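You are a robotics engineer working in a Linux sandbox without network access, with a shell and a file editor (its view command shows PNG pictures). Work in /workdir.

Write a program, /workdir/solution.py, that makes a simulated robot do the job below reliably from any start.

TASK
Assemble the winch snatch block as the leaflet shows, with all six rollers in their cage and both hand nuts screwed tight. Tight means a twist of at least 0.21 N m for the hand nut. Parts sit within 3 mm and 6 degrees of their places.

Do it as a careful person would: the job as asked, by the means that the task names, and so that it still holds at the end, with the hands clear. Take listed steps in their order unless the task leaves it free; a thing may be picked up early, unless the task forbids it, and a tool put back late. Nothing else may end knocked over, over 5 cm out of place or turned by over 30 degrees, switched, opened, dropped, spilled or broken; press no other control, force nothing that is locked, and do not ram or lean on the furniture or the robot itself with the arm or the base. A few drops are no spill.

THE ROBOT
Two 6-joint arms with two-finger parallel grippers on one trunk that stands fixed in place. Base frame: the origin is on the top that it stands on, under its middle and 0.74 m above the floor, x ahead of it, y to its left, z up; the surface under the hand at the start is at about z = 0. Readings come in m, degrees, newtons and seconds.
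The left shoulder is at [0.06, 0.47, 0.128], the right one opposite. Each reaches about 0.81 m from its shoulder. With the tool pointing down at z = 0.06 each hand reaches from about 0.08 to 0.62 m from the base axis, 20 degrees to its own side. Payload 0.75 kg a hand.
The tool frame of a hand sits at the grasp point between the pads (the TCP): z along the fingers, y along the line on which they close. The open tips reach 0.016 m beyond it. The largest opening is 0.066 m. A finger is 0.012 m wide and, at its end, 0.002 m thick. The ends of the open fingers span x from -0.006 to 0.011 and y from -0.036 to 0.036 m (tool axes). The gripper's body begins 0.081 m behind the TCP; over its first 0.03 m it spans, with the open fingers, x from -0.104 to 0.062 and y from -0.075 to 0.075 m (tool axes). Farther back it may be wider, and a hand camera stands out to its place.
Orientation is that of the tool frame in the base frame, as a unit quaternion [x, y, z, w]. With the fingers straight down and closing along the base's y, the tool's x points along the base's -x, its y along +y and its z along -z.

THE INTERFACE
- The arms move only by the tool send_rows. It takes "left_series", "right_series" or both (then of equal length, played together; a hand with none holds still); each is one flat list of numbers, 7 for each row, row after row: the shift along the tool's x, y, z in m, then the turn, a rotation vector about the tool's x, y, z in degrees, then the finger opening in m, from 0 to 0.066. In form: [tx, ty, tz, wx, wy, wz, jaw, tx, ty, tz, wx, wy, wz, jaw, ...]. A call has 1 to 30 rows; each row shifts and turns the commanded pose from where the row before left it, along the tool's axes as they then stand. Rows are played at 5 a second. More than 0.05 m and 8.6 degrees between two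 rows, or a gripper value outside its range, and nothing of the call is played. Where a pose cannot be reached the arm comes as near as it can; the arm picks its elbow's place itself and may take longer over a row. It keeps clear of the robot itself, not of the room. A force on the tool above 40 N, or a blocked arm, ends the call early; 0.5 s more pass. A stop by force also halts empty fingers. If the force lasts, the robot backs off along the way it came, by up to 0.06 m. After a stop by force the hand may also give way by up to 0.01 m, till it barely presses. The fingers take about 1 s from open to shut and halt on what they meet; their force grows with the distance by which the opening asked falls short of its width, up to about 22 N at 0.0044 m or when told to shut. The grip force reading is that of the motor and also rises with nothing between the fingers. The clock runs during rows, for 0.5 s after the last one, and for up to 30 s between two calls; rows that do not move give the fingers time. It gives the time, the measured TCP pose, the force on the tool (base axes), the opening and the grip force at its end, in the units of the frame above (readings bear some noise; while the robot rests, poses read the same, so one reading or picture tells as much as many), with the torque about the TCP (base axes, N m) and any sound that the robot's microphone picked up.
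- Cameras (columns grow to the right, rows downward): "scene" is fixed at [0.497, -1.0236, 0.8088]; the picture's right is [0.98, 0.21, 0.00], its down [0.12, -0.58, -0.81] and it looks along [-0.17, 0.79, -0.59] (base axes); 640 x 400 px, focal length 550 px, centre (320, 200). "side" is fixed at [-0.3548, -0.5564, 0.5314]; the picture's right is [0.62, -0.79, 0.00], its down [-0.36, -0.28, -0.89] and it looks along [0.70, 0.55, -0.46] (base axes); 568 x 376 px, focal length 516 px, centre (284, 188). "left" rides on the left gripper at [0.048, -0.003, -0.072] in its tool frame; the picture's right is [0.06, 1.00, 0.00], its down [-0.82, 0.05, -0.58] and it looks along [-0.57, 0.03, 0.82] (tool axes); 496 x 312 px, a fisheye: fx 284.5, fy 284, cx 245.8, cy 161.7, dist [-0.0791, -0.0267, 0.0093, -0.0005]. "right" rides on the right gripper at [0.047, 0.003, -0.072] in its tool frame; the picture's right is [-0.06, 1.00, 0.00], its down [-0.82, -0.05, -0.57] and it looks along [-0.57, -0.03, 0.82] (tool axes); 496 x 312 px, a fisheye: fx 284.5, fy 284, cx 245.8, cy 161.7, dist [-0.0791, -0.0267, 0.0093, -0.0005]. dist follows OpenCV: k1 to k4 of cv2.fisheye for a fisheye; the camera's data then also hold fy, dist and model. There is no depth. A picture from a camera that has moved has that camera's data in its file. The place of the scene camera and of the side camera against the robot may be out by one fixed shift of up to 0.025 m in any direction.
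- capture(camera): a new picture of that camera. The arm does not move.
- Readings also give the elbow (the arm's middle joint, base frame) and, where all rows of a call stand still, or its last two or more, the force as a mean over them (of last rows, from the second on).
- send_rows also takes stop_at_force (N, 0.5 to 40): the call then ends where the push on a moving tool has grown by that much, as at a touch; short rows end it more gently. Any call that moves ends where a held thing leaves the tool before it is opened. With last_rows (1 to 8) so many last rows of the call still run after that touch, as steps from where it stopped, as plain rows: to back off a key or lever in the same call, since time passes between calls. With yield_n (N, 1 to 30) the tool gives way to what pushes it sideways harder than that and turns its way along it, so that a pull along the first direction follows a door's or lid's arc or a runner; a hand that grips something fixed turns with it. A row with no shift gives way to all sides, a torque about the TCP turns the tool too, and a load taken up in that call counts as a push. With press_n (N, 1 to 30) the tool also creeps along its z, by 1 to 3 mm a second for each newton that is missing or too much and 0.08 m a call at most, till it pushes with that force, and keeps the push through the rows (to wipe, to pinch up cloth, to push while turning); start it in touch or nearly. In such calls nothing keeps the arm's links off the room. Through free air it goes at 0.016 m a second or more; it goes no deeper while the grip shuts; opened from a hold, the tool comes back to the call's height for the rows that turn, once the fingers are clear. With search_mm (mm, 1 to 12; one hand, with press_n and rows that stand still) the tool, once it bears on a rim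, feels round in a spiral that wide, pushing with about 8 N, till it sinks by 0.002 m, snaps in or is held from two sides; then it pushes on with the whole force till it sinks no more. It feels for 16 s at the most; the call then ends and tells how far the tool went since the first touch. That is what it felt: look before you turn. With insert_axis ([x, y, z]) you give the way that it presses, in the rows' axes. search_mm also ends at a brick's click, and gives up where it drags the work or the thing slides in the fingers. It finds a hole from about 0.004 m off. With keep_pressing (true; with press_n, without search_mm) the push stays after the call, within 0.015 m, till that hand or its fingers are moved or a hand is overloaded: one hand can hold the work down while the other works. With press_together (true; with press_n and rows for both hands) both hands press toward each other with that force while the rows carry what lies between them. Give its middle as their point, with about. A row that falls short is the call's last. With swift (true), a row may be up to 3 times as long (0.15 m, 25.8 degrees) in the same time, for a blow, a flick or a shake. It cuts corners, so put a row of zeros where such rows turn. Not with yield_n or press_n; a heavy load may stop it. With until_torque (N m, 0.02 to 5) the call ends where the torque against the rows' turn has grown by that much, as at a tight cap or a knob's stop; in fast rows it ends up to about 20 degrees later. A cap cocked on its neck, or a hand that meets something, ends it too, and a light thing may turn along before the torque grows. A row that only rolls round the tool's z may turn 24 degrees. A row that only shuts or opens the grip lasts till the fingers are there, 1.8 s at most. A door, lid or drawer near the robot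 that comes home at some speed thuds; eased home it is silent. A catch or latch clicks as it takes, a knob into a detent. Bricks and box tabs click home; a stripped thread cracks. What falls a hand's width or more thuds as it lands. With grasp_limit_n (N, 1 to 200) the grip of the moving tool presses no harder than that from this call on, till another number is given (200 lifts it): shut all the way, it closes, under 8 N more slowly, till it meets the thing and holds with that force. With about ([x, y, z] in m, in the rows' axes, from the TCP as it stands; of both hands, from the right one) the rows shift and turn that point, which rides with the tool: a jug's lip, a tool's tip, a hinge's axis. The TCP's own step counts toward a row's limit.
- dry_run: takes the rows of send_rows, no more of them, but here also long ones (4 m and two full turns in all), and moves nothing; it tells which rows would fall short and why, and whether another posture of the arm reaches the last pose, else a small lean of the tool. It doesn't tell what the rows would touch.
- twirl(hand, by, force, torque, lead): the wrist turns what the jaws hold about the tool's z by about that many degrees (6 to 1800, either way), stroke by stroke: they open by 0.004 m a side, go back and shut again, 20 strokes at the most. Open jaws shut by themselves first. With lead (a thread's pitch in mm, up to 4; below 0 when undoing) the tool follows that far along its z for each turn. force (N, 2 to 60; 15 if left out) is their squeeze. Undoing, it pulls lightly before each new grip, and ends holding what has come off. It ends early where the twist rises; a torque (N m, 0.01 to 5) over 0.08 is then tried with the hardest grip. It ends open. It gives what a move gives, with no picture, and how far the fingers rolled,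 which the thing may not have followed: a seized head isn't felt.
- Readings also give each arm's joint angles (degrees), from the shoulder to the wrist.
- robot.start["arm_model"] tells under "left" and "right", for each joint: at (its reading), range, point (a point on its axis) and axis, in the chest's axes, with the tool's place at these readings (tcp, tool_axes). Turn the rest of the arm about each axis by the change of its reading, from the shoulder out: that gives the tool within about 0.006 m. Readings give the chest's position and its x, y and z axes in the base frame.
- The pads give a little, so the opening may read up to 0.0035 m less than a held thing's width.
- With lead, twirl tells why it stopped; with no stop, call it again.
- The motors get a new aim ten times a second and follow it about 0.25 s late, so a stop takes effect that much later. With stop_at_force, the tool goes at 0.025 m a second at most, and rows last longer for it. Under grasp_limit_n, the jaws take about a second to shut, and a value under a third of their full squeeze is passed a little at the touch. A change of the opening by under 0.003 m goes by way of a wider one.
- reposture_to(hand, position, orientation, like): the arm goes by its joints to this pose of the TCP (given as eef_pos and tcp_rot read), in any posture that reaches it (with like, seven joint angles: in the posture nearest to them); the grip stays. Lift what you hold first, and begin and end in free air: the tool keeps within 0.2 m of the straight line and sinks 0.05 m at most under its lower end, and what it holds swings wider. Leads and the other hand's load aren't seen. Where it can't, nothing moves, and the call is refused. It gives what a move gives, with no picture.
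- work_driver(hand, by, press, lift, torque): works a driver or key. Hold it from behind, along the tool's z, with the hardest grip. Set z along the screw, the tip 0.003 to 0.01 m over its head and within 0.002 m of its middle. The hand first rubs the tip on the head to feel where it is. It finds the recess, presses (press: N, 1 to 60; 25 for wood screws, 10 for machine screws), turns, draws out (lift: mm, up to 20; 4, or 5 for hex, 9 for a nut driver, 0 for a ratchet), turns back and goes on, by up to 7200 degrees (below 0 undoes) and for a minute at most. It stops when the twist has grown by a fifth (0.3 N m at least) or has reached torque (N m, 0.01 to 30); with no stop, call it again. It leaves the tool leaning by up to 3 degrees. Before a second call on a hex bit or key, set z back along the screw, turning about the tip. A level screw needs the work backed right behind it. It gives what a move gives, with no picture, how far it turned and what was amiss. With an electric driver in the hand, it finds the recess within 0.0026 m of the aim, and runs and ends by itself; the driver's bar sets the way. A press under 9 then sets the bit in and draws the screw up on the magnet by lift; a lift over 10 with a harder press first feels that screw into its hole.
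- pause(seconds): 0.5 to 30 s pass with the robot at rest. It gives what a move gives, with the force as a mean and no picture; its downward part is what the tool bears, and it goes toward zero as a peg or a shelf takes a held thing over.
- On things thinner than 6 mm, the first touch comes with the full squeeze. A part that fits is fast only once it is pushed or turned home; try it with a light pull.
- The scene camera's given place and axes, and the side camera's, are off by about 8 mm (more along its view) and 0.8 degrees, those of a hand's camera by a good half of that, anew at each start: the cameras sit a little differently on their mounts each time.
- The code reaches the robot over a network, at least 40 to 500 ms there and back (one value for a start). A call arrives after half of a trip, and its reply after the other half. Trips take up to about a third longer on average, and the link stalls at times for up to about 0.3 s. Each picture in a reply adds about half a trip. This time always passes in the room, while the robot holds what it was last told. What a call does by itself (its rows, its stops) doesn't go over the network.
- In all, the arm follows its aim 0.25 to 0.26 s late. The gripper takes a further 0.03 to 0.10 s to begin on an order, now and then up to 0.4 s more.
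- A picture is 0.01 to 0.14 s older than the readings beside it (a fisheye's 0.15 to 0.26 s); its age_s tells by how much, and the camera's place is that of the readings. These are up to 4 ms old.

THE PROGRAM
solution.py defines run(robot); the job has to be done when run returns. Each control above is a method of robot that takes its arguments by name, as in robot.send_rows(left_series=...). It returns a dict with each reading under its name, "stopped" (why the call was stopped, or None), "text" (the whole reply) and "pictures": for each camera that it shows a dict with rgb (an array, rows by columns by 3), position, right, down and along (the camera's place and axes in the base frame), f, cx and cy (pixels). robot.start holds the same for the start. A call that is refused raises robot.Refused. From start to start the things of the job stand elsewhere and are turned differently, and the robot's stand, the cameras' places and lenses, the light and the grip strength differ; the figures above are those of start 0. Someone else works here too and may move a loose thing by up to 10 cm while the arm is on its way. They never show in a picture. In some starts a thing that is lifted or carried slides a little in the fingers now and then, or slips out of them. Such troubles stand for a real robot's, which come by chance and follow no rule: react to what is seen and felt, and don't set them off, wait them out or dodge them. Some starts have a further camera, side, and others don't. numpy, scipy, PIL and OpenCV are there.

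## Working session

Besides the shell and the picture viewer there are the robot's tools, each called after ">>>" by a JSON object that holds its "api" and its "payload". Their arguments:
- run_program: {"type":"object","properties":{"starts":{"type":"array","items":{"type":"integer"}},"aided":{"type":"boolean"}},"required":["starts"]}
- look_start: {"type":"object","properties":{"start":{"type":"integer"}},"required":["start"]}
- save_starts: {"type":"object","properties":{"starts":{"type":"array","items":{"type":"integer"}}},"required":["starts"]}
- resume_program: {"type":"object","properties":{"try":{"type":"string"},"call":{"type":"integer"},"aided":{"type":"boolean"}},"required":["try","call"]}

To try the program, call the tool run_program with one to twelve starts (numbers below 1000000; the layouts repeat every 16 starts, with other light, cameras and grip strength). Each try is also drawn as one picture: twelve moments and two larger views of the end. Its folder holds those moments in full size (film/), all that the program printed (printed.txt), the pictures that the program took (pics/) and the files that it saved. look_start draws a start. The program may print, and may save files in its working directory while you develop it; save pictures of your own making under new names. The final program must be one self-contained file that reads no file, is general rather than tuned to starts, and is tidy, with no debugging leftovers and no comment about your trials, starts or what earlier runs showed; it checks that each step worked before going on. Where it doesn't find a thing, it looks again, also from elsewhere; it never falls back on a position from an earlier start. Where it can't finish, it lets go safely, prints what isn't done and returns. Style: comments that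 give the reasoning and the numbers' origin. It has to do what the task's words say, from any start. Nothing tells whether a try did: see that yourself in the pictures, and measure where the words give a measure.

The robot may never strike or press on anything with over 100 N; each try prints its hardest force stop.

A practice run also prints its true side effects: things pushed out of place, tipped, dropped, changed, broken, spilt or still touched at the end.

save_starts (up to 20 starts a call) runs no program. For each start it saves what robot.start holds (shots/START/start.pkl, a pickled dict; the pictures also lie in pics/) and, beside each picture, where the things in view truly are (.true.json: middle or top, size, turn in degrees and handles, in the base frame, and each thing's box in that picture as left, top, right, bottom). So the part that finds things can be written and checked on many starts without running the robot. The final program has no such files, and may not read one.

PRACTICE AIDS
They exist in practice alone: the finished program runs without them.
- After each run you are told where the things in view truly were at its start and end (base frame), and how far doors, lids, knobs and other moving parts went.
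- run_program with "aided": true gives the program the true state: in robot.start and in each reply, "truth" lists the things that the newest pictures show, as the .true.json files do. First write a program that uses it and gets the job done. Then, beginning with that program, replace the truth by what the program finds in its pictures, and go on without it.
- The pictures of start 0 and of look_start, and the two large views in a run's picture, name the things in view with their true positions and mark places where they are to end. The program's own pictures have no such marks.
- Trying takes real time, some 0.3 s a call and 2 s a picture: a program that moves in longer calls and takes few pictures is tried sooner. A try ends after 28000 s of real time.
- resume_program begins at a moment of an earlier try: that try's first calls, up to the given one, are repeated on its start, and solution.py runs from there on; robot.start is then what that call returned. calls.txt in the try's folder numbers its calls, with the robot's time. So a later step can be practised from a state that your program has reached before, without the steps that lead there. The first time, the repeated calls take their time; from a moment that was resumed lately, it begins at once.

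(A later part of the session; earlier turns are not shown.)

```bash
cd /workdir && cat dev/src/45_search.py dev/src/15_shapes.py
```

```text
# ------------------------------------------------------------------ searching for parts

class Search:
    """Looks for parts in an area, in several pictures at once.

    Laid onto the plane of a part's top face, the pictures agree on that face's rim,
    while stains, shadows and reflections fall apart and fade in the mean.
    """

    def __init__(self, views, area=BENCH):
        self.views, self.area, self.fields = views, np.array(area).astype(int), {}

    def field(self, z):
        z = 2 * round(z / 2)
        if z not in self.fields:
            total = np.zeros((*self.area[1, ::-1], 2), np.float32)
            count = np.full((*self.area[1, ::-1], 1), 0.5, np.float32)   # one picture is weak proof
            for view in self.views:
                window, colours, valid = view.plan(self.area, z)
                total[window] += edge_field(colours, view.grain, 0.9) * valid[..., None]
                count[window] += valid[..., None]
            self.fields[z] = (total / count * 127).astype(np.int8)
        return self.fields[z].astype(np.float32) / 127

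    def likeness(self, edges, level):
        """A map of how well these edges match, for each place of their origin."""
        spots, normals = seen_from_above(edges)
        half = int(abs(spots).max()) + 2
        result = 0
        for z in np.unique(edges[:, 2]):
            kernel, chosen = np.zeros((2 * half + 1, 2 * half + 1, 2), np.float32), edges[:, 2] == z
            x, y = np.round(spots[chosen] + half).astype(int).T
            np.add.at(kernel, (y, x), doubled(normals[chosen]) / len(edges))
            field = self.field(level + z)
            result = result + sum(cv2.filter2D(field[..., i], -1, kernel[..., i],
                                               borderType=cv2.BORDER_CONSTANT) for i in (0, 1))
        return result

    def best_turn(self, shape, position):
        turns = np.arange(0, shape.period + 1e-3, 1.5 / shape.radius)
        scores = np.zeros(len(turns))
        for z in np.unique(shape.top_view[:, 2]):
            field, edges = self.field(position[2] + z), shape.top_view[shape.top_view[:, 2] == z]
            for i, turn in enumerate(turns):
                spots, normals = seen_from_above(turned(edges, turn))
                found = sample(field, [spots + position[:2] - self.area[0]])[0]
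                scores[i] += (found * doubled(normals)).sum()
        return turns[scores.argmax()]

    def guesses(self, shape, levels, known=()):
        """Likely poses at these heights, best first, away from the known parts."""
        maps = np.array([np.max([self.likeness(edges, level) for edges in shape.patterns], axis=0)
                         for level in levels])
        best = maps.max(axis=0) * open_bench(self.area)
        while best.max() > 0.12:
            y, x = np.unravel_index(best.argmax(), best.shape)
            cv2.circle(best, (int(x), int(y)), max(8, int(shape.tubes[0, 3] / 2)), 0, -1)
            position = np.r_[self.area[0] + (x, y), levels[maps[:, y, x].argmax()]]
            if not any(part.covers(position, 4) for part in known):
                turn = self.best_turn(shape, position) if shape.period else 0
                yield Part(shape, pose(position, rot_z(turn)))

    def fit(self, part, known, freedom, reaches=()):
        """Fits a guess to all the pictures that show it."""
        views = [view for view in self.views if view.faces(part.position, part.shape.radius)]
        if views:
            refine(part, views, freedom, known, (*reaches, 4, 2.5, 1.5))
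            if part.shape in LYING.values():
                # A lying part mirrors the bench and has a faint outline, but it glints: its
                # novelty is 40 or more, where that of a stain or a rim is about 10.
                novelty = np.median([view.novelty(part) for view in views])
                part.evidence += min((novelty - 28) / 150, 0.15)
        return part

    def perched(self, shape, known):
        """Matches for a part that has fallen onto a rim or another part, and may lie aslant."""
        for part in itertools.islice(self.guesses(shape, range(0, 44, 4)), 20):
            # A level guess is right along the axis of the tilt; each round fits more of the rim.
            self.fit(part, known, spread(6, 8, 12), (8, 8, 8, 6, 6, 4))
            part.evidence -= 0.1   # with so much freedom, chance matches get better too
            if not part.merges_with(known):
                yield part

    def candidates(self, shape, count, known, height):
        """Fitted matches for a shape at the heights where it may rest."""
        tries = 2 * count + (10 if shape in LYING.values() else 3)
        for guess in itertools.islice(self.guesses(shape, shape.levels, known), tries):
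            part = self.fit(guess, known, spread(3, height))
            yield part
            # From above, an inverted part is round, and the ends of a lying nut are much alike.
            if shape is not shape.upright and shape.upright in INVERTED:
                for twin in twins(shape, part.pose, 2 if shape in LYING.values() else 5)[1:]:
                    yield self.fit(twin, known, spread(3, height))

    def find(self, shapes, count, known=(), height=1.5, doubt=lambda place: 0, dropped=False):
        """Up to so many parts of these shapes, best first once marked down for their places."""
        matches, found = [], []
        for shape in shapes:
            matches += self.candidates(shape, count, known, height)
            matches += self.perched(shape, known) if dropped else []
        for part in matches:
            part.evidence -= doubt(part.position)
        for part in sorted(matches, key=lambda part: -part.evidence):
            if not any(other.covers(part.position, 4) for other in found):
                found.append(part)
        return found[:count]
# ------------------------------------------------------------------------------ shapes
# All dimensions were triangulated from hand-camera pictures. Polished sides mirror the
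# bench, so mostly the rims of top faces serve as edges. An edge point is a row of
# (position, tangent, reach): the outline of a rounded body lies "reach" off its centre line.

def arc(radius, z, centre=(0, 0), span=(0, 2 * np.pi), reach=0):
    count = max(3, int((span[1] - span[0]) * (1.6 + radius / 6)))
    a = span[0] + (np.arange(count) + 0.5) / count * (span[1] - span[0])
    return np.c_[centre[0] + radius * np.cos(a), centre[1] + radius * np.sin(a),
                 np.full(count, z), -np.sin(a), np.cos(a), np.zeros(count), np.full(count, reach)]


def straight(start, end, count, reach=0):
    start, way = np.array(start, float), np.subtract(end, start)
    steps = (np.arange(count)[:, None] + 0.5) / count
    return np.c_[start + steps * way, np.tile([*way / length(way), reach], (count, 1))]


def polar(radius, angle, z=0):
    return np.array([radius * np.cos(angle), radius * np.sin(angle), z])


def moved(edges, frame):
    edges = np.vstack(edges)
    return np.c_[apply(frame, edges[:, :3]), edges[:, 3:6] @ frame[:3, :3].T, edges[:, 6]]


def turned(edges, angle):
    return moved(edges, pose(axes=rot_z(angle)))


def seen_from_above(edges):
    """Where edge points lie in a plan view, and the normals there."""
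    normals = edges[:, [4, 3]] * (1, -1)
    return edges[:, :2] + edges[:, 6:] * normals, normals


def tube(inner, outer, bottom, top, centre=(0, 0)):
    """An upright hollow cylinder; bodies are unions of these."""
    return [centre[0], centre[1], inner or -np.inf, outer, bottom, top]


def flanks(radius, height):
    """The sides and the foot of an upright cylinder."""
    sides = [straight((0, 0, 1), (0, 0, height - 1), height // 5, r) for r in (-radius, radius)]
    return [arc(radius, 0.5)[::2], *sides]


def cheek_rim(span, z):
    """A cheek is the hull of a disc of 61 mm radius and one of 26 mm, "span" apart."""
    a = np.arccos((61 - 26) / span)
    return [arc(61, z, span=(a, 2 * np.pi - a)), arc(26, z, (span, 0), (-a, a)),
            *(straight(polar(61, s, z), polar(26, s, z) + (span, 0, 0), 20) for s in (a, -a))]


def cheek_plate(span, top):
    return [tube(0, 61 - 35 * t, 0, top, (span * t, 0)) for t in (0, 0.4, 0.75, 1)]


def prong_top(angle):
    span = (angle - 12 * DEG, angle + 12 * DEG)
    return [arc(16.8, 20, span=span), arc(27.85, 20, span=span),
            *(straight(polar(17, a, 20), polar(27.5, a, 20), 4) for a in span)]


def lobed_rim():
    """A nut has eight lobes of 1 mm on a radius of 14.9 mm."""
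    angles = np.linspace(0, 2 * np.pi, 49) + np.pi / 48
    corners = [polar(14.9 + np.cos(8 * a), a, 18) for a in angles]
    return [straight(start, end, 1) for start, end in zip(corners, corners[1:])]


class Shape:
    """A kind of part. Its origin is on its main axis, at its underside."""

    def __init__(self, name, edges, tubes, period=0, levels=(0, 4), top_view=None,
                 upright=None, tipped=np.eye(4)):
        self.name, self.edges, self.tubes = name, np.vstack(edges), np.array(tubes, float)
        self.period = period * DEG   # the turn after which it looks the same; 0 if round
        self.levels = levels         # heights it may rest at: bench 0, tray 4, riser 12
        # A part that has fallen over has a shape of its own, in which the upright one is tipped.
        self.upright, self.tipped = upright or self, tipped
        self.height = self.tubes[:, 5].max()
        self.radius = (length(self.tubes[:, :2]) + self.tubes[:, 3]).max()
        # A search begins with the circles about the main axis, which no turn changes;
        # a shape that has none is tried at every 15 degrees.
        self.top_view = self.edges if top_view is None else np.vstack(top_view)
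        spots, normals = seen_from_above(self.top_view)
        about_axis = abs((spots * normals[:, ::-1] * (1, -1)).sum(axis=1)) < 1e-6
        rings, points = np.unique(np.c_[length(spots), self.top_view[:, 2]][about_axis].round(2),
                                  axis=0, return_counts=True)
        circles = [turned(arc(*ring), a) for ring in rings[points > 6] for a in (0, 1, 2)]
        self.patterns = ([np.vstack(circles)] if circles else
                         [turned(self.top_view, a) for a in np.arange(0, self.period, 15 * DEG)])

    def distance(self, x, y, z):
        result = np.inf
        for cx, cy, inner, outer, bottom, top in self.tubes.tolist():
            r = np.hypot(x - cx, y - cy)
            result = np.minimum(result, np.maximum(np.maximum(r - outer, inner - r),
                                                   np.maximum(z - top, bottom - z)))
        return result


STUDS = MAIN_STUD, STUD_2 = (0, 0), (95, 0)
KNOB = (47.5, 0)
PRONGS = np.arange(6) * 60 * DEG + 30 * DEG
LOWER_CHEEK = Shape(
    "lower cheek",
    [*cheek_rim(113, 8), arc(29.9, 12), arc(39.9, 12),
     *(arc(r, z, at) for at in STUDS for r, z in ((7.8, 40.8), (4, 63)))],
    [*cheek_plate(113, 8), tube(30, 40, 8, 12),
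     *(tube(0, r, 8, top, at) for at in STUDS for r, top in ((7.8, 41), (5, 63))),
     *(tube(0, 2, 8, 21, (129, y)) for y in (-12.3, 12.3))], 360, (0,))
UPPER_CHEEK = Shape(
    "upper cheek", [*cheek_rim(95, 5.6), arc(8, 5.6), arc(8, 5.6, STUD_2), arc(8.4, 24, KNOB)],
    [*cheek_plate(95, 5.6), tube(0, 9, 5, 24, KNOB)], 360, (0, 4, 12))
WASHER = Shape("washer", [arc(28, 4), arc(8.2, 4)], [tube(8.2, 28, 0, 4)], 0, (0, 4, 12))
SHEAVE = Shape("sheave", [arc(54.5, 21), arc(29, 21)], [tube(29, 55, 0, 21)])
RACE = Shape("inner race", [arc(15.6, 22), arc(8.7, 22)], [tube(8.3, 16, 0, 22)])
CAGE = Shape(
    "cage", [arc(28.15, 2), arc(16.25, 2), *(e for a in PRONGS for e in prong_top(a))],
    [tube(16.3, 28.2, 0, 2), *(tube(0, 0.22 * r, 2, 20, polar(r, a))
                               for a in PRONGS for r in (20, 23.5))], 60)
ROLLER = Shape("roller", [arc(5.1, 19), *flanks(6, 19)], [tube(0, 6, 0, 19)],
               top_view=[arc(5.1, 19)])
BUSH = Shape("bush", [arc(12.2, 30), arc(8.5, 30), *flanks(12.2, 30)], [tube(8.3, 12.2, 0, 30)],
             top_view=[arc(12.2, 30), arc(8.5, 30), arc(12.2, 0)])
EYE = Shape(
    "eye",
    [arc(22, 16), arc(13, 16), arc(21, 8, (66, 0), reach=-7),
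     arc(21, 8, (66, 0), (-2.7, 2.7), 7),
     *(straight((23, 6 * side, 13), (38, 6 * side, 13), 4, -2 * side) for side in (-1, 1))],
    [tube(13, 22, 0, 16), tube(14, 28, 4, 12, (66, 0)),
     *(tube(0, 7.5, 1, 15, (x, 0)) for x in (25, 32, 39))], 360)
NUT = Shape("hand nut", [*lobed_rim(), arc(4.9, 18)], [tube(5, 16, 0, 18)], 45)


def lying(shape):
    """A round steel part on its side. Its origin is on the floor under its middle."""
    inner, r, _, height = shape.tubes[0, 2:]
    foot, period = (BOSS, 360) if shape is NUT else (0, 180)
    tipped = pose((-height / 2, 0, r), rot_y(90 * DEG))
    top, bottom = ([arc(rim, z) for rim in (inner + 0.4, r - 0.5) if rim > 0] for z in (height, 0))
    sides = [straight((0, 0, foot + 1), (0, 0, height - 1), 10, reach) for reach in (-r, r)]
    # Its flanks mirror the bench up to 45 degrees from its crest.
    sides += [straight(polar(0.5 - r, a, foot + 1), polar(0.5 - r, a, height - 1), 10)
              for a in (-45 * DEG, 45 * DEG)]
    # From above it shows glints along its length, which stop at its ends.
    x = -0.4 * r
    glints = [straight((x, y, foot), (x, y, height), 6) for y in np.linspace(-r, r, 6)]
    glints += [straight((x, -r, z), (x, r, z), 12) for z in {0, foot, height}]
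    return Shape(shape.name, [moved(top + UNDERSIDES.get(shape, bottom) + sides, tipped)],
                 [tube(0, r, 0, 2 * r, (side * height / 4, 0)) for side in (-1, 1)],
                 period, top_view=[moved(glints, tipped).round(3)], upright=shape, tipped=tipped)


def lying_cage():
    """On its side the cage rests on its ring and two prongs, which point 5 degrees down."""
    tipped = pose((-10, 0, 28), rot_y(95 * DEG))
    edges = moved([CAGE.edges, *UNDERSIDES[CAGE]], tipped)
    top_view = edges[(edges[:, 2] > 30) & (length(edges[:, 1:3] - (0, 27)) > 24)]
    top_view[:, 2] = 6 * np.round(top_view[:, 2] / 6)   # a search goes plane by plane
    return Shape(CAGE.name, [edges], [tube(0, 12, 0, 56, (0, y)) for y in (-18, 0, 18)], 360,
                 top_view=[top_view], upright=CAGE, tipped=tipped)


def inverted(shape):
    tipped = pose((0, 0, shape.height), np.diag([-1, 1, -1]))
    return Shape(shape.name, [moved(UNDERSIDES[shape], tipped)],
                 [tube(*shape.tubes[0, 2:4], 0, shape.height)], shape.period / DEG,
                 upright=shape, tipped=tipped)


# Two of the parts that can fall over are not alike at both ends. The nut has a round boss
# below, and only from there does its thread take.
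BOSS = 4
UNDERSIDES = {
    NUT: [arc(11.5, 0), arc(5.6, 0), arc(15.3, BOSS)],
    CAGE: [arc(28.15, 0), arc(16.25, 0),
           *(straight(polar(27.85, a, 2), polar(27.85, a, 20), 4)
             for a in np.r_[PRONGS - 12 * DEG, PRONGS + 12 * DEG])],
}
INVERTED = {shape: inverted(shape) for shape in UNDERSIDES}
OTHER_WAY_UP = {**INVERTED, **{other: shape for shape, other in INVERTED.items()}}
LYING = {CAGE: lying_cage(), **{shape: lying(shape) for shape in (RACE, NUT, BUSH, ROLLER)}}


class Tray(Shape):
    """A tray of 280 by 240 mm, with a floor 4 mm thick and a rim 11 mm high."""

    def __init__(self):
        corners = [(138, 118, 11), (-138, 118, 11), (-138, -118, 11), (138, -118, 11)]
        super().__init__("tray", [straight(corners[i - 1], corners[i], 40) for i in range(4)],
                         [tube(0, 184, 0, 11)], 180, (0,))

    def distance(self, x, y, z):
        outside = np.maximum(abs(x) - 140, abs(y) - 120)
        return np.maximum(outside, np.minimum(z - 4, np.maximum(z - 11, -7 - outside)))


TRAY = Tray()
HOLDERS = [(-105, y, 0) for y in range(-90, 91, 36)]   # the roller tray's six empty sockets


class Part:
    """One thing on the bench, in the fingers or in the block."""

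    def __init__(self, shape, frame):
        self.shape, self.pose, self.levels = shape, frame, shape.levels
        self.support = 0.0    # the share of its visible edges that the last fit found
        self.evidence = 0.0   # the same, marked down where few pictures showed it

    @property
    def position(self):
        return self.pose[:3, 3]

    def covers(self, position, margin=0.0):
        """Whether a place lies within the part's outline, seen from above."""
        centres = apply(self.pose, self.shape.tubes[:, [0, 1, 4]])[:, :2]
        return (length(centres - position[:2]) < self.shape.tubes[:, 3] + margin).any()

    def distance(self, points):
        """About how far these points lie outside the body; below zero inside."""
        local = apply(inverse(self.pose @ self.shape.tipped), points).astype(np.float32)
        return self.shape.upright.distance(local[..., 0], local[..., 1], local[..., 2])

    def merges_with(self, others):
        """Whether much of its outline, taken at about mid-height, lies in the bench or a part."""
        x, y, z = self.shape.top_view[self.shape.top_view[:, 2] > 3, :3].T
        points = apply(self.pose, np.c_[x, y, z / 2 + 2])
        gaps = np.min([points[:, 2], *(other.distance(points) for other in others)], axis=0)
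        return np.mean(gaps < 1.5) > 0.3


def twins(shape, frame, count):
    """Parts at this place, turned in so many steps through the shape's period."""
    return [Part(shape, frame @ pose(axes=rot_z(shape.period * i / count))) for i in range(count)]


# Cross-sections of a finger: height, from x, to x, and inner and outer side beyond the jaw.
FINGER = np.array([(2, -5, 5, 0, 1.8), (36, -13, 17.3, 3.3, 16.4), (51, -18, 22.6, 4.8, 26),
                   (64, -25, 27, 6, 30), (82, -25, 40, 8, 40)])


def finger_corners(opening, side):
    return np.array([[(x, side * (opening / 2 + y), z) for x in (x0, x1) for y in (y0, y1)]
                     for z, x0, x1, y0, y1 in FINGER])


def finger_edges(opening):
    """The fingers' outline as their own camera sees it."""
    lines = [((-3.3, -0.09, 2.17), (3.3, -0.09, 2.08), 8),
             ((5.55, 0.07, 3.68), (22.6, 4.81, 51.0), 29),
             ((-5.41, 2.7, 4.45), (-11.75, 16.4, 36.0), 28)]
    return np.vstack([straight(*(np.add(line[:2], (0, opening / 2, 0)) * (1, side, 1)), line[2])
                      for line in lines for side in (-1, 1)])


# The part of the bench that the arms can reach: its corner and its size.
BENCH = np.array([(10, -500), (704, 1024)])


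def furniture_distance(points):
    """Distance from the fixed things: leaflet board, wall, the trunk's pole, the arms' feet."""
    x, y, z = np.moveaxis(points, -1, 0)
    board = np.maximum((528 - x) * np.sin(62 * DEG) + z * np.cos(62 * DEG), abs(y - 82) - 213)
    off_foot = np.hypot(x - 60, abs(y) - 470)
    feet = np.minimum(np.maximum(off_foot - 110, z - 20), np.maximum(off_foot - 75, z - 180))
    pole = np.hypot(x, y) - np.interp(z, (50, 130), (55, 25))
    # Their feet are known well; their slopes leave up to 8 mm of doubt.
    return np.min([np.minimum(board, pole) - np.clip(z / 8, 0, 8), feet, 738 - x], axis=0)


def open_bench(area, scale=1):
    """A map of the places in an area (corner, size) that no furniture stands on."""
    x, y = np.meshgrid(*(corner + np.arange(0, size, scale) for corner, size in np.transpose(area)))
    return furniture_distance(np.dstack([x, y, 0 * x])) > 0
```

```bash
cd /workdir && cat dev/src/60_bench.py dev/src/70_handle.py dev/src/50_plan.py
```

```text
# ---------------------------------------------------------------------------- the bench

# Hand stations (x, y, yaw, lean) 180 mm up, from which the cameras see every reachable
# place about three times. The wide spread of turns is what the calibration needs.
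SURVEY = {
    "left": [(450, 350, -90, 30), (450, 245, -170, 15), (270, 175, -150, 15), (210, 175, -180, 30),
             (240, 105, -120, 30), (210, 35, 0, 30), (450, 70, 90, 30), (330, 315, 60, 30),
             (300, 315, 90, 15)],
    "right": [(300, -315, -60, 30), (480, -280, -60, 15), (390, -210, -30, 15), (180, -210, 0, 30),
              (180, -35, 0, 30), (240, -35, 120, 15), (240, -105, 120, 30), (270, -175, 150, 15),
              (420, -35, 180, 30), (590, -255, 170, 30), (420, -245, 90, 15), (480, -315, 90, 30),
              (360, -315, 90, 30)],
}
KIT = {LOWER_CHEEK: 1, UPPER_CHEEK: 1, SHEAVE: 1, WASHER: 2, EYE: 1, CAGE: 1, RACE: 1, NUT: 2,
       BUSH: 1, ROLLER: 6}   # large before small, as large parts have roller-like details
SEEN = 0.29   # parts get a support of 0.35 to 0.9, chance matches of their size 0.1 to 0.25
FAINT = 0.2   # will do for a part that is known to be there, in glare or shade


class Bench:
    """What lies where, and moving the arms among it."""

    def __init__(self, robot):
        self.robot = robot
        self.arms = [Arm(robot, side) for side in SURVEY]
        self.trays, self.loose = [], []
        self.block = []      # the assembled parts, from the lower cheek on
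        self.scenes = []     # the pictures and parts that the calibration rests on
        self.doubts = []     # places where something has only looked like a part
        self.setbacks = 0    # in the task at hand
        self.dice = np.random.default_rng(0)

    def whim(self):
        """A random cost that grows with each setback, so that no attempt just repeats the last."""
        return self.dice.uniform(0, 3 * min(self.setbacks, 3))

    def others(self, part=None):
        return [other for other in self.trays + self.loose + self.block if other is not part]

    def missing(self, shape):
        return KIT[shape] - sum(part.shape.upright is shape for part in self.loose + self.block)

    def nearest_arm(self, place):
        return min(self.arms, key=lambda arm: arm.polar(place)[0])

    def floor(self, position):
        """Height of the bench or tray under a place."""
        return 4 * any(tray.distance([*position[:2], tray.position[2]]) < 0 for tray in self.trays)

    def route(self, arm, goal):
        """A path up, across and down to the goal, and whether it is known to be clear."""
        height = TRAVEL if arm.load or apart(arm.plan, goal) > 60 else TRAVEL - 20
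        up, over = (raised(hand, max(0, height - hand[2, 3])) for hand in (arm.plan, goal))
        # If the camera's bracket would brush something, the hand turns at mid-reach instead.
        detour = [arm.from_polar(380, np.clip(bearing, -55 * DEG, 55 * DEG), z + 20, roll)
                  for _, bearing, z, roll, *_ in map(arm.polar, (up, over))]
        for stations in ([up, over], [up, *detour, over]):
            path = arm.way([*stations, goal], 25 if arm.load else 35)
            room = min(clearance(apply(hand, hand_points(OPEN)), ()) for hand in path[2:-2] or path)
            if room > 0 and arm.admits(path):
                return path, True
        return path, False

    def travel(self, arm, goal):
        """Takes the hand to the goal, with the other arm out of the way."""
        for other in self.arms:
            if other is not arm and abs(other.polar(other.hand)[1]) > 8 * DEG:
                self.park(other)
        arm.lead = np.zeros(2)
        arm.follow(self.route(arm, goal)[0], rest=2)

    def park(self, arm):
        arm.follow(self.route(arm, arm.from_polar(300, 0, 200, 0))[0])

    def allowed(self, arm, hand):
        """Whether the robot would let the hand go to this pose."""
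        return arm.admits(self.route(arm, hand)[0])

    def survey(self, turn=0):
        views = []
        for arm in self.arms:
            for x, y, yaw, lean in SURVEY[arm.side]:
                self.travel(arm, pose((x, y, 180), rot_z((yaw + turn) * DEG) @ rot_y(lean * DEG)))
                views.append(arm.look())
        return views

    def look_round(self, place):
        """A search in pictures from above a place, which reach some 120 mm beyond it."""
        arm = self.nearest_arm(place)
        radius, bearing = arm.polar(place)[:2]
        views = []
        for roll in np.array([-144, -72, 0, 72, 144]) * DEG:
            stations = (arm.from_polar(np.clip(radius, 220, 500) - back, bearing, 150, roll)
                        @ pose((-25, 0, 0)) for back in range(0, 120, 20))
            for hand in stations:
                room = clearance(apply(hand, hand_points(OPEN)), ())
                if arm.linkage.reaches(hand) and room > 5 and self.allowed(arm, hand):
                    self.travel(arm, hand)
                    views.append(arm.look())
                    break
        return Search(views, (place[:2, 3] - 160, (320, 320)))

    def restock(self, search, height=2):
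        """Adds those of the missing parts that the search shows, upright or fallen over."""
        sockets = [apply(pose(tray.position, rot_z(wrap(yaw_of(tray.pose), np.pi))), place)
                   for tray in self.trays for place in HOLDERS]

        def doubt(place):
            sunken = place[2] < self.floor(place) - 3 * height
            return sunken + 0.07 * sum(length((at - place)[:2]) < 8 for at in self.doubts + sockets)

        def add(shapes, enough):
            if self.missing(shapes[0]):
                found = search.find(shapes, self.missing(shapes[0]), self.loose + self.block,
                                    height, doubt, dropped=bool(self.block and self.setbacks))
                self.loose += [part for part in found if part.evidence > enough]
                for part in found:
                    note("found", part, search.views[-5:] if self.block else [], part.evidence)

        # First comes what clearly stands upright, then the best match in any posture. By the
        # last attempt at a task, a faint one will do.
        for shape in KIT:
            add([shape], SEEN)
        for shape in KIT:
            fallen = [postures[shape] for postures in (LYING, INVERTED) if shape in postures]
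            add([shape, *fallen], SEEN - 0.012 * self.setbacks)

    def take_stock(self):
        """Calibrates both arms on a survey, and finds the trays and the parts in it."""
        views = self.survey(self.whim())
        for arm in self.arms:
            fit_mount(arm, [view for view in views if view.arm is arm])
        calibrate_roughly(self.arms, views)
        # The parts that are found serve to calibrate better, which makes a second search surer.
        for height in (6, 2):
            search = Search(views)
            self.trays, self.loose = search.find([TRAY], 2, height=height), []
            self.restock(search, height)
            self.scenes = [(views, self.landmarks(self.loose, 1.5 * height))]
            if len(self.scenes[0][1]) < 5:
                raise Setback("too few parts are to be seen")
            calibrate_finely(self.arms, self.scenes)
        if self.loose[0].shape is not LOWER_CHEEK:
            raise Setback("the lower cheek is not to be seen")
        self.block = [self.loose.pop(0)]

    def landmarks(self, parts, tolerance):
        """Copies of the parts that rest level at a plausible height."""
        result = []
        for part in map(copy.copy, parts):
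            floor = self.floor(part.position)
            part.levels = [z for z in {floor, *part.shape.levels} if (z == floor or floor and z > 4)
                           and abs(z - part.position[2]) < tolerance]
            if part.levels and part.shape is not EYE:
                result.append(part)
        return result
# ----------------------------------------------------------------------- handling parts

# How far the hand can lean over the bench, towards its camera and away from it.
STEEPEST = np.array([-50, 34]) * DEG
# A leaning hand reaches 3.7 mm farther for each degree.
FERRY_LEANS = np.array([0, -12, 12, -24, 24, 34]) * DEG


def locate(parts, view, others, extents, freedom):
    """Fits parts, as one, to a picture, from the three best shifts within the extents."""
    points, _, normals = map(np.concatenate, zip(*(view.visible_outline(p, others) for p in parts)))
    part, start, shifts = parts[0], parts[0].pose, lattice(extents, 0.7)
    fits = [(0.0, start)]
    if len(points):
        scores = shift_scores(view, points, normals, shifts, 1.5, view.clear)
        for _ in range(3):
            shift = shifts[scores.argmax()]
            scores[length(shifts - shift) < 1.8] = -np.inf
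            carry(parts, pose(shift) @ start)
            fits.append((refine(part, [view], freedom, others, riders=parts[1:]), part.pose))
    part.support, frame = max(fits, key=first)
    carry(parts, frame)
    return part.support


def turns(period):
    """A full circle of turns in steps of this period; with none, in steps of 15 degrees."""
    return [pose(axes=rot_z(a)) for a in np.arange(0, 2 * np.pi - 1e-6, period or 15 * DEG)]


def quarter_turn(arm):
    """From now on takes the fallen part in the fingers as it will stand a quarter turn on."""
    old = arm.load.shape
    new = LYING[old.upright] if old in INVERTED.values() else old.upright
    frames = (arm.held @ turn @ old.tipped @ inverse(new.tipped) for turn in turns(old.period))
    arm.held, arm.load.shape = min(frames, key=tilt_of), new


class Grip(NamedTuple):
    cost: float
    arm: Arm
    hold: np.ndarray   # the hand's pose in the part's frame
    width: float       # of the part between the fingers
    opening: float     # of the fingers on their way in


class Handler(Bench):
    """Picks parts up and sets them down."""

    def __init__(self, robot):
        super().__init__(robot)
        self.handled = None   # the loose part that a setback would leave in an unknown place

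    def best_allowed(self, arm, options):
        """The cheapest of these (cost, hand pose, ...) that the robot allows, if any."""
        usable = sorted((option for option in options if option[0] < np.inf), key=first)
        return next((option for option in usable if self.allowed(arm, option[1])), None)

    def first_allowed(self, part, grips):
        return next((grip for grip in grips if self.allowed(grip.arm, part.pose @ grip.hold)), None)

    def grips(self, part, arms, leans, kinds):
        """The grips that there is room for, best first."""
        width, holds = kinds[part.shape]
        lowest, result = self.floor(part.position) + 0.3 - part.position[2], []
        for arm, hold, lean in itertools.product(arms, holds, leans):
            # A bore that lies beyond the fingertips is seen too much aslant to be aimed well,
            # and a deep grip holds better than a shallow one.
            drawback = max(0, inverse(hold)[0, 3]) / 5 + 2 * (hold - holds[0])[2, 3] + self.whim()
            hold = hold @ pose((0, 0, 2), rot_y(lean)) @ pose((0, 0, -2))
            hold[2, 3] = max(hold[2, 3], lowest + 5 * abs(np.sin(lean)))
            if apply(part.pose @ hold, hand_points(width))[:, 2].min() < -0.5:
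                continue   # the part lies aslant, and a finger would meet the bench
            for play in (14, 7):
                opening = min(width + play, OPEN)
                cost = rating(arm, part.pose @ hold, (width, opening), self.others(part))
                result.append(Grip(cost + 7 / play + drawback, arm, hold, width, opening))
        return sorted((grip for grip in result if grip.cost < np.inf), key=first)

    def righting_grips(self, part, arms):
        """The steep grips that serve to give a fallen part a quarter turn the right way."""
        if part.shape is part.shape.upright:
            return []
        # The end that the hand leans to comes up, which matters where the ends differ.
        return [grip for lean in STEEPEST[::-1] for grip in self.grips(part, arms, [lean], GRIPS)
                if part.shape.period <= np.pi or grip.hold[0, 2] > 0]

    def placings(self, arm, part, hold, place):
        """Costs and hand poses for bringing a part to a place, in each of its like turns."""
        hands = [place @ turn @ hold for turn in turns(part.shape.period)]
        opening = GRIPS[part.shape][0] + 5
        return [(rating(arm, raised(hand, 4), (opening,), self.others(part)) + self.whim(), hand)
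                for hand in hands]

    def close_on(self, arm, part, hand, width):
        """Lowers the open fingers round a part and shuts them."""
        opening = arm.jaw
        if arm.lower(hand) > 2.5:
            raise Setback(f"the fingers met something on their way round the {part.shape.name}")
        arm.fingers(0)
        if not arm.grips(width):
            arm.fingers(opening)
            self.doubts.append(part.position)
            raise Setback(f"the fingers did not close on the {part.shape.name}")

    def check_way_up(self, part, view):
        """From close by, the end of a nut or cage that is up gets twice the other's support."""
        twin = max(twins(OTHER_WAY_UP[part.shape], part.pose, 5), key=lambda twin:
                   locate([twin], view, self.others(part), (5, 5, 0), spread(3, 3)))
        note("twin", twin, [view])
        if twin.support > max(part.support, SEEN) + 0.08:
            part.shape, part.pose, self.handled = twin.shape, twin.pose, None
            raise Setback(f"the {part.shape.name} lies the other way up")

    def pick(self, part, grip):
        _, arm, hold, width, opening = grip
        note("pick", part, [], arm.side, grip.cost, arm.polar(part.pose @ hold)[0], tilt_of(hold) / DEG)
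        self.handled, others = part, self.others(part)

        def sight(extent):
            view = arm.look()
            locate([part], view, others, (extent, extent, 0),
                   spread(3, 0.7, 1.5 if part.shape is EYE else 0.2))
            note("sighted", part, [view], view.novelty(part))
            if part.shape in OTHER_WAY_UP and part.support < 0.55:
                self.check_way_up(part, view)
            if part.support < (SEEN if part.shape is part.shape.upright else FAINT):
                self.doubts.append(part.position)
                raise Setback(f"the {part.shape.name} is not where it was")

        # One picture shows the whole part, and a second shows it from just above.
        arm.jaw = OPEN
        self.travel(arm, raised(part.pose @ hold, 45 + min(part.shape.radius, 60)))
        sight(5)
        above = raised(part.pose @ hold, min(part.shape.height - hold[2, 3] + 8, 22))
        if clearance(apply(above, hand_points(OPEN)), others) < 3:
            arm.fingers(opening)
        arm.approach(above)
        sight(2.5)
        arm.fingers(opening)
        self.close_on(arm, part, part.pose @ hold, width)
        held = inverse(arm.hand) @ part.pose
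        # The fingers have centred the part between them.
        arm.load, arm.held = part, pose((0, -apply(held, hold[:3, 3])[1], 0)) @ held
        note("closed", None, [], pz(arm.held), arm.opening)
        arm.rise(25)

    def release(self, arm, opening):
        part = arm.load
        part.pose, arm.load = arm.hand @ arm.held, None
        arm.fingers(opening)
        arm.rise(45)

    def free_places(self, part, taker, obstacles):
        """Random poses on the bare bench with room for the part, and their cost; best first."""
        spots = self.dice.uniform((100, -440, 0), (500, 440, 0), (6000, 3))
        grip_point = GRIPS[part.shape][1][0][:2, 3] * bool(part.shape.period)
        places = np.array([pose(spot, rot_z(self.dice.uniform(0, 2 * np.pi))) for spot in spots])
        places = places @ pose((*-grip_point, 0))
        room = np.inf
        for x, y, _, radius, *_ in part.shape.tubes:
            centres = (places @ (x, y, 2, 1))[:, :3]
            nearest = np.min([other.distance(centres + (0, 0, other.position[2]))
                              for other in obstacles], axis=0)
            room = np.minimum(room, np.minimum(nearest, furniture_distance(centres) - 28) - radius)
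        # Best is a roomy place nearby, at about 400 mm, the middle of the taking arm's reach.
        reach = length((spots - taker.linkage.shoulder)[:, :2])
        costs = (((reach - 400) / 100) ** 4 + 60 / np.clip(room, 1, 40)
                 + length(spots - part.position) / 300)
        return [(costs[i], places[i]) for i in np.argsort(costs) if room[i] > 8]

    def set_down(self, arm, taker, reserved=()):
        """Stands the held part on the bench, where the taking arm can get at it."""
        part, hold = arm.load, inverse(arm.held)
        # A part that was picked up lying stays some degrees aslant, and rocks upright when let go.
        lean = np.arctan2(-hold[2, 0], hold[2, 2])
        hold = hold @ pose(axes=rot_y(np.clip(lean, *STEEPEST) - lean))
        hold[2, 3] = max(hold[2, 3], 0)
        opening, obstacles = round(arm.opening) + 9, [*self.others(part), *reserved]
        options = ((cost + rating(arm, place @ hold, (opening,), obstacles), place @ hold)
                   for cost, place in self.free_places(part, taker, obstacles))
        options = itertools.islice((option for option in options if option[0] < np.inf), 40)

        def sequel(hand):
            """What it will cost to right the part from there, if it is still fallen."""
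            grips = self.righting_grips(Part(part.shape, hand @ inverse(hold)), self.arms)
            return min([40, *map(first, grips)])

        best = self.best_allowed(arm, [(cost + sequel(hand), hand) for cost, hand in options])
        if not best:
            raise Setback(f"there is no room to set the {part.shape.name} down")
        self.travel(arm, raised(best[1], 45))
        arm.lower(raised(best[1], -8), pace=3, free=30)   # the touch ends it
        self.release(arm, opening)
        note("setdown", part, [])
        part.pose = pose((*part.position[:2], 0), rot_z(yaw_of(part.pose)))

    def relocate(self, part, taker, reserved=()):
        """Brings a part to a handier place; the taking arm does so itself if it can.

        The hand takes a fallen part leaning one way, and sets it down leaning the other way.
        That quarter turn stands a lying part up, and lays an inverted one on its side. Where
        there is no room to lean, the part is laid out in the open first.
        """
        ways = [functools.partial(self.grips, leans=leans, kinds=kinds) for leans, kinds in
                ((FERRY_LEANS, GRIPS), (FERRY_LEANS, SPARE_GRIPS), (STEEPEST, GRIPS))
                if part.shape in kinds]
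        for way, arms in itertools.product([self.righting_grips, *ways], ([taker], self.arms)):
            grip = self.first_allowed(part, way(part, arms))
            if grip:
                self.pick(part, grip)
                if way not in ways:
                    quarter_turn(grip.arm)
                self.set_down(grip.arm, taker, reserved)
                return
        # If fresh looks have not helped, a neighbour within a finger's reach has to make room.
        neighbours = [other for other in self.loose
                      if other is not part and other.covers(part.position, part.shape.radius + 20)]
        if neighbours and self.setbacks > 1 and not reserved:
            self.relocate(self.dice.choice(neighbours), taker, [part])
        else:
            self.doubts.append(part.position)
        self.handled = part
        raise Setback(f"there is no way to grip the {part.shape.name}")

    def through_grips(self, part, place, leans):
        """The grips that serve both for picking the part up and at the place, best first."""
        result, placing = [], {}
        for grip in self.grips(part, self.arms, leans, GRIPS):
            # Grips that differ only by a turn of the part into itself place it alike.
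            kind = (grip.arm, *inverse(grip.hold)[:3, 2:].round(1).flat)
            if kind not in placing:
                placing[kind] = min(map(first, self.placings(grip.arm, part, grip.hold, place)))
            result.append(grip._replace(cost=grip.cost + placing[kind]))
        return sorted((grip for grip in result if grip.cost < np.inf), key=first)

    def fetch(self, part, place, leans):
        """Picks the part up with a hand that can bring it to the place, and gives that arm.

        If no hand can do both with ease, or the part has fallen over, it is relocated first.
        A grip in the open costs about 10; one at full stretch or in a tight spot twice that.
        """
        for bearable in (20, 28, 36, np.inf, np.inf):
            if part.shape is part.shape.upright:
                grips = self.through_grips(part, place, leans)
                grip = self.first_allowed(part, [grip for grip in grips if grip.cost < bearable])
                if grip:
                    self.pick(part, grip)
                    return grip.arm
            self.relocate(part, self.nearest_arm(place))
        raise Setback(f"no hand can bring the {part.shape.name} to its place")
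# ----------------------------------------------------------------- grips and clearances

def grip(z, width, at=(0, 0), yaws=range(0, 360, 15)):
    """Hand poses in a part's frame that close on so much width, with the tips at height z."""
    return width, [pose((*at, z), rot_z(yaw * DEG)) for yaw in yaws]


def turning_grip(z, width, yaws):
    """The same with the part on the wrist's axis, which is not quite the fingertips' middle."""
    return width, [hold @ pose((-HAND[0, 3], 0, 0)) for hold in grip(z, width, yaws=yaws)[1]]


GRIPS = {
    # The cheek is gripped along its length, so that its weight cannot swivel it.
    UPPER_CHEEK: grip(7, 18, KNOB, (90, 270)),
    # A washer overhangs its riser; where it lies flat, what is under it limits the depth.
    WASHER: (56, grip(-2.5, 0)[1] + grip(1, 0)[1]),
    # The sheave is wider than the jaws. Gripped deeper, the inner finger would foul the stud.
    SHEAVE: (26, [turn @ pose((0, side * 41.8, 0)) for turn in grip(10, 0)[1] for side in (-1, 1)]),
    # These three end up flush in the sheave's bore, so they are held by their tops.
    RACE: grip(10, 32),
    CAGE: grip(12.5, 56, yaws=range(0, 360, 60)),
    ROLLER: grip(10.5, 12),
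    BUSH: grip(15, 24.4),
    EYE: grip(4, 18, (31, 0), (0, 180)),
    NUT: turning_grip(3, 30, range(0, 360, 45)),
}
GRIPS.update({fallen: grip(fallen.height / 2 - 3, GRIPS[shape][0], yaws=(0, 180))
              for shape, fallen in LYING.items()})
GRIPS[INVERTED[NUT]] = grip(5, 30, yaws=range(0, 360, 45))
GRIPS[INVERTED[CAGE]] = grip(7, 56, yaws=range(0, 360, 60))
# A part that lies up against something can only be taken by its ends, or through its holes.
SPARE_GRIPS = {fallen: (shape.height, [pose((0, aside, 0)) @ hold @ pose(axes=rot_z(90 * DEG))
                                       for hold in GRIPS[fallen][1] for aside in (-3, 3)])
               for shape, fallen in LYING.items()}
SPARE_GRIPS[EYE] = grip(4, 42, (32.5, 0), (90, 270))
TRAVEL = 105   # fingertip height that carries any part clear over the studs, sag included


@functools.lru_cache(64)
def hand_points(opening):
    """Points on the fingers, and on the gripper's body with its camera, in the hand frame."""
    sections = np.array([np.interp(np.r_[0:12:2, 12:54:4, 64, 82], FINGER[:, 0], column)
                         for column in FINGER.T]).T
    fingers = [(x, side * (opening / 2 + y), z)
               for z, x0, x1, y0, y1 in sections for side in (-1, 1)
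               for x in np.linspace(x0, x1, 5) for y in np.linspace(y0, y1, 2 + int(z / 15))]
    rail = itertools.product((-30, 40), (-75, -50, 50, 75), (92, 132))
    cameras = itertools.product((-65, 60, 85, 110), (-28, 0, 28), (92, 132, 172))
    return np.array([*fingers, *rail, *cameras])


def clearance(points, parts, cap=8.0):
    """How near the points come to the parts or the furniture; beyond the cap all is alike."""
    least = min(cap, furniture_distance(points).min())
    for part in parts:
        near = ((length(points[:, :2] - part.position[:2]) < part.shape.radius + cap)
                & (points[:, 2] < part.position[2] + part.shape.height + cap))
        if near.any():
            least = min(least, part.distance(points[near]).min())
    return least


def rating(arm, hand, openings, parts):
    """How good a pose is to work in, lower being better; infinite if it will not do."""
    # A plan leaves more headroom than is needed later, as the real grip will differ a little.
    if not all(arm.linkage.reaches(raised(hand, z)) for z in (0, 30 if arm.load else 45)):
        return np.inf
    room = min(clearance(apply(hand, hand_points(opening)), parts) for opening in openings)
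    q = arm.linkage.readings_at(hand)
    if room < 0.3 or abs(q[5]) > FULL_ROLL - (0 if arm.load else 5 * DEG) or q[4] < 18 * DEG:
        return np.inf
    # A tight spot, a wound-up wrist, a lean and a stretched joint each make a miss likelier.
    stretch = (45 * DEG / (q[2] - arm.linkage.crank)) ** 3 + (25 * DEG / q[4]) ** 4
    return 12 / (room + 1) + q[5] ** 2 / 3 + tilt_of(hand) / (4 * DEG) + stretch
```

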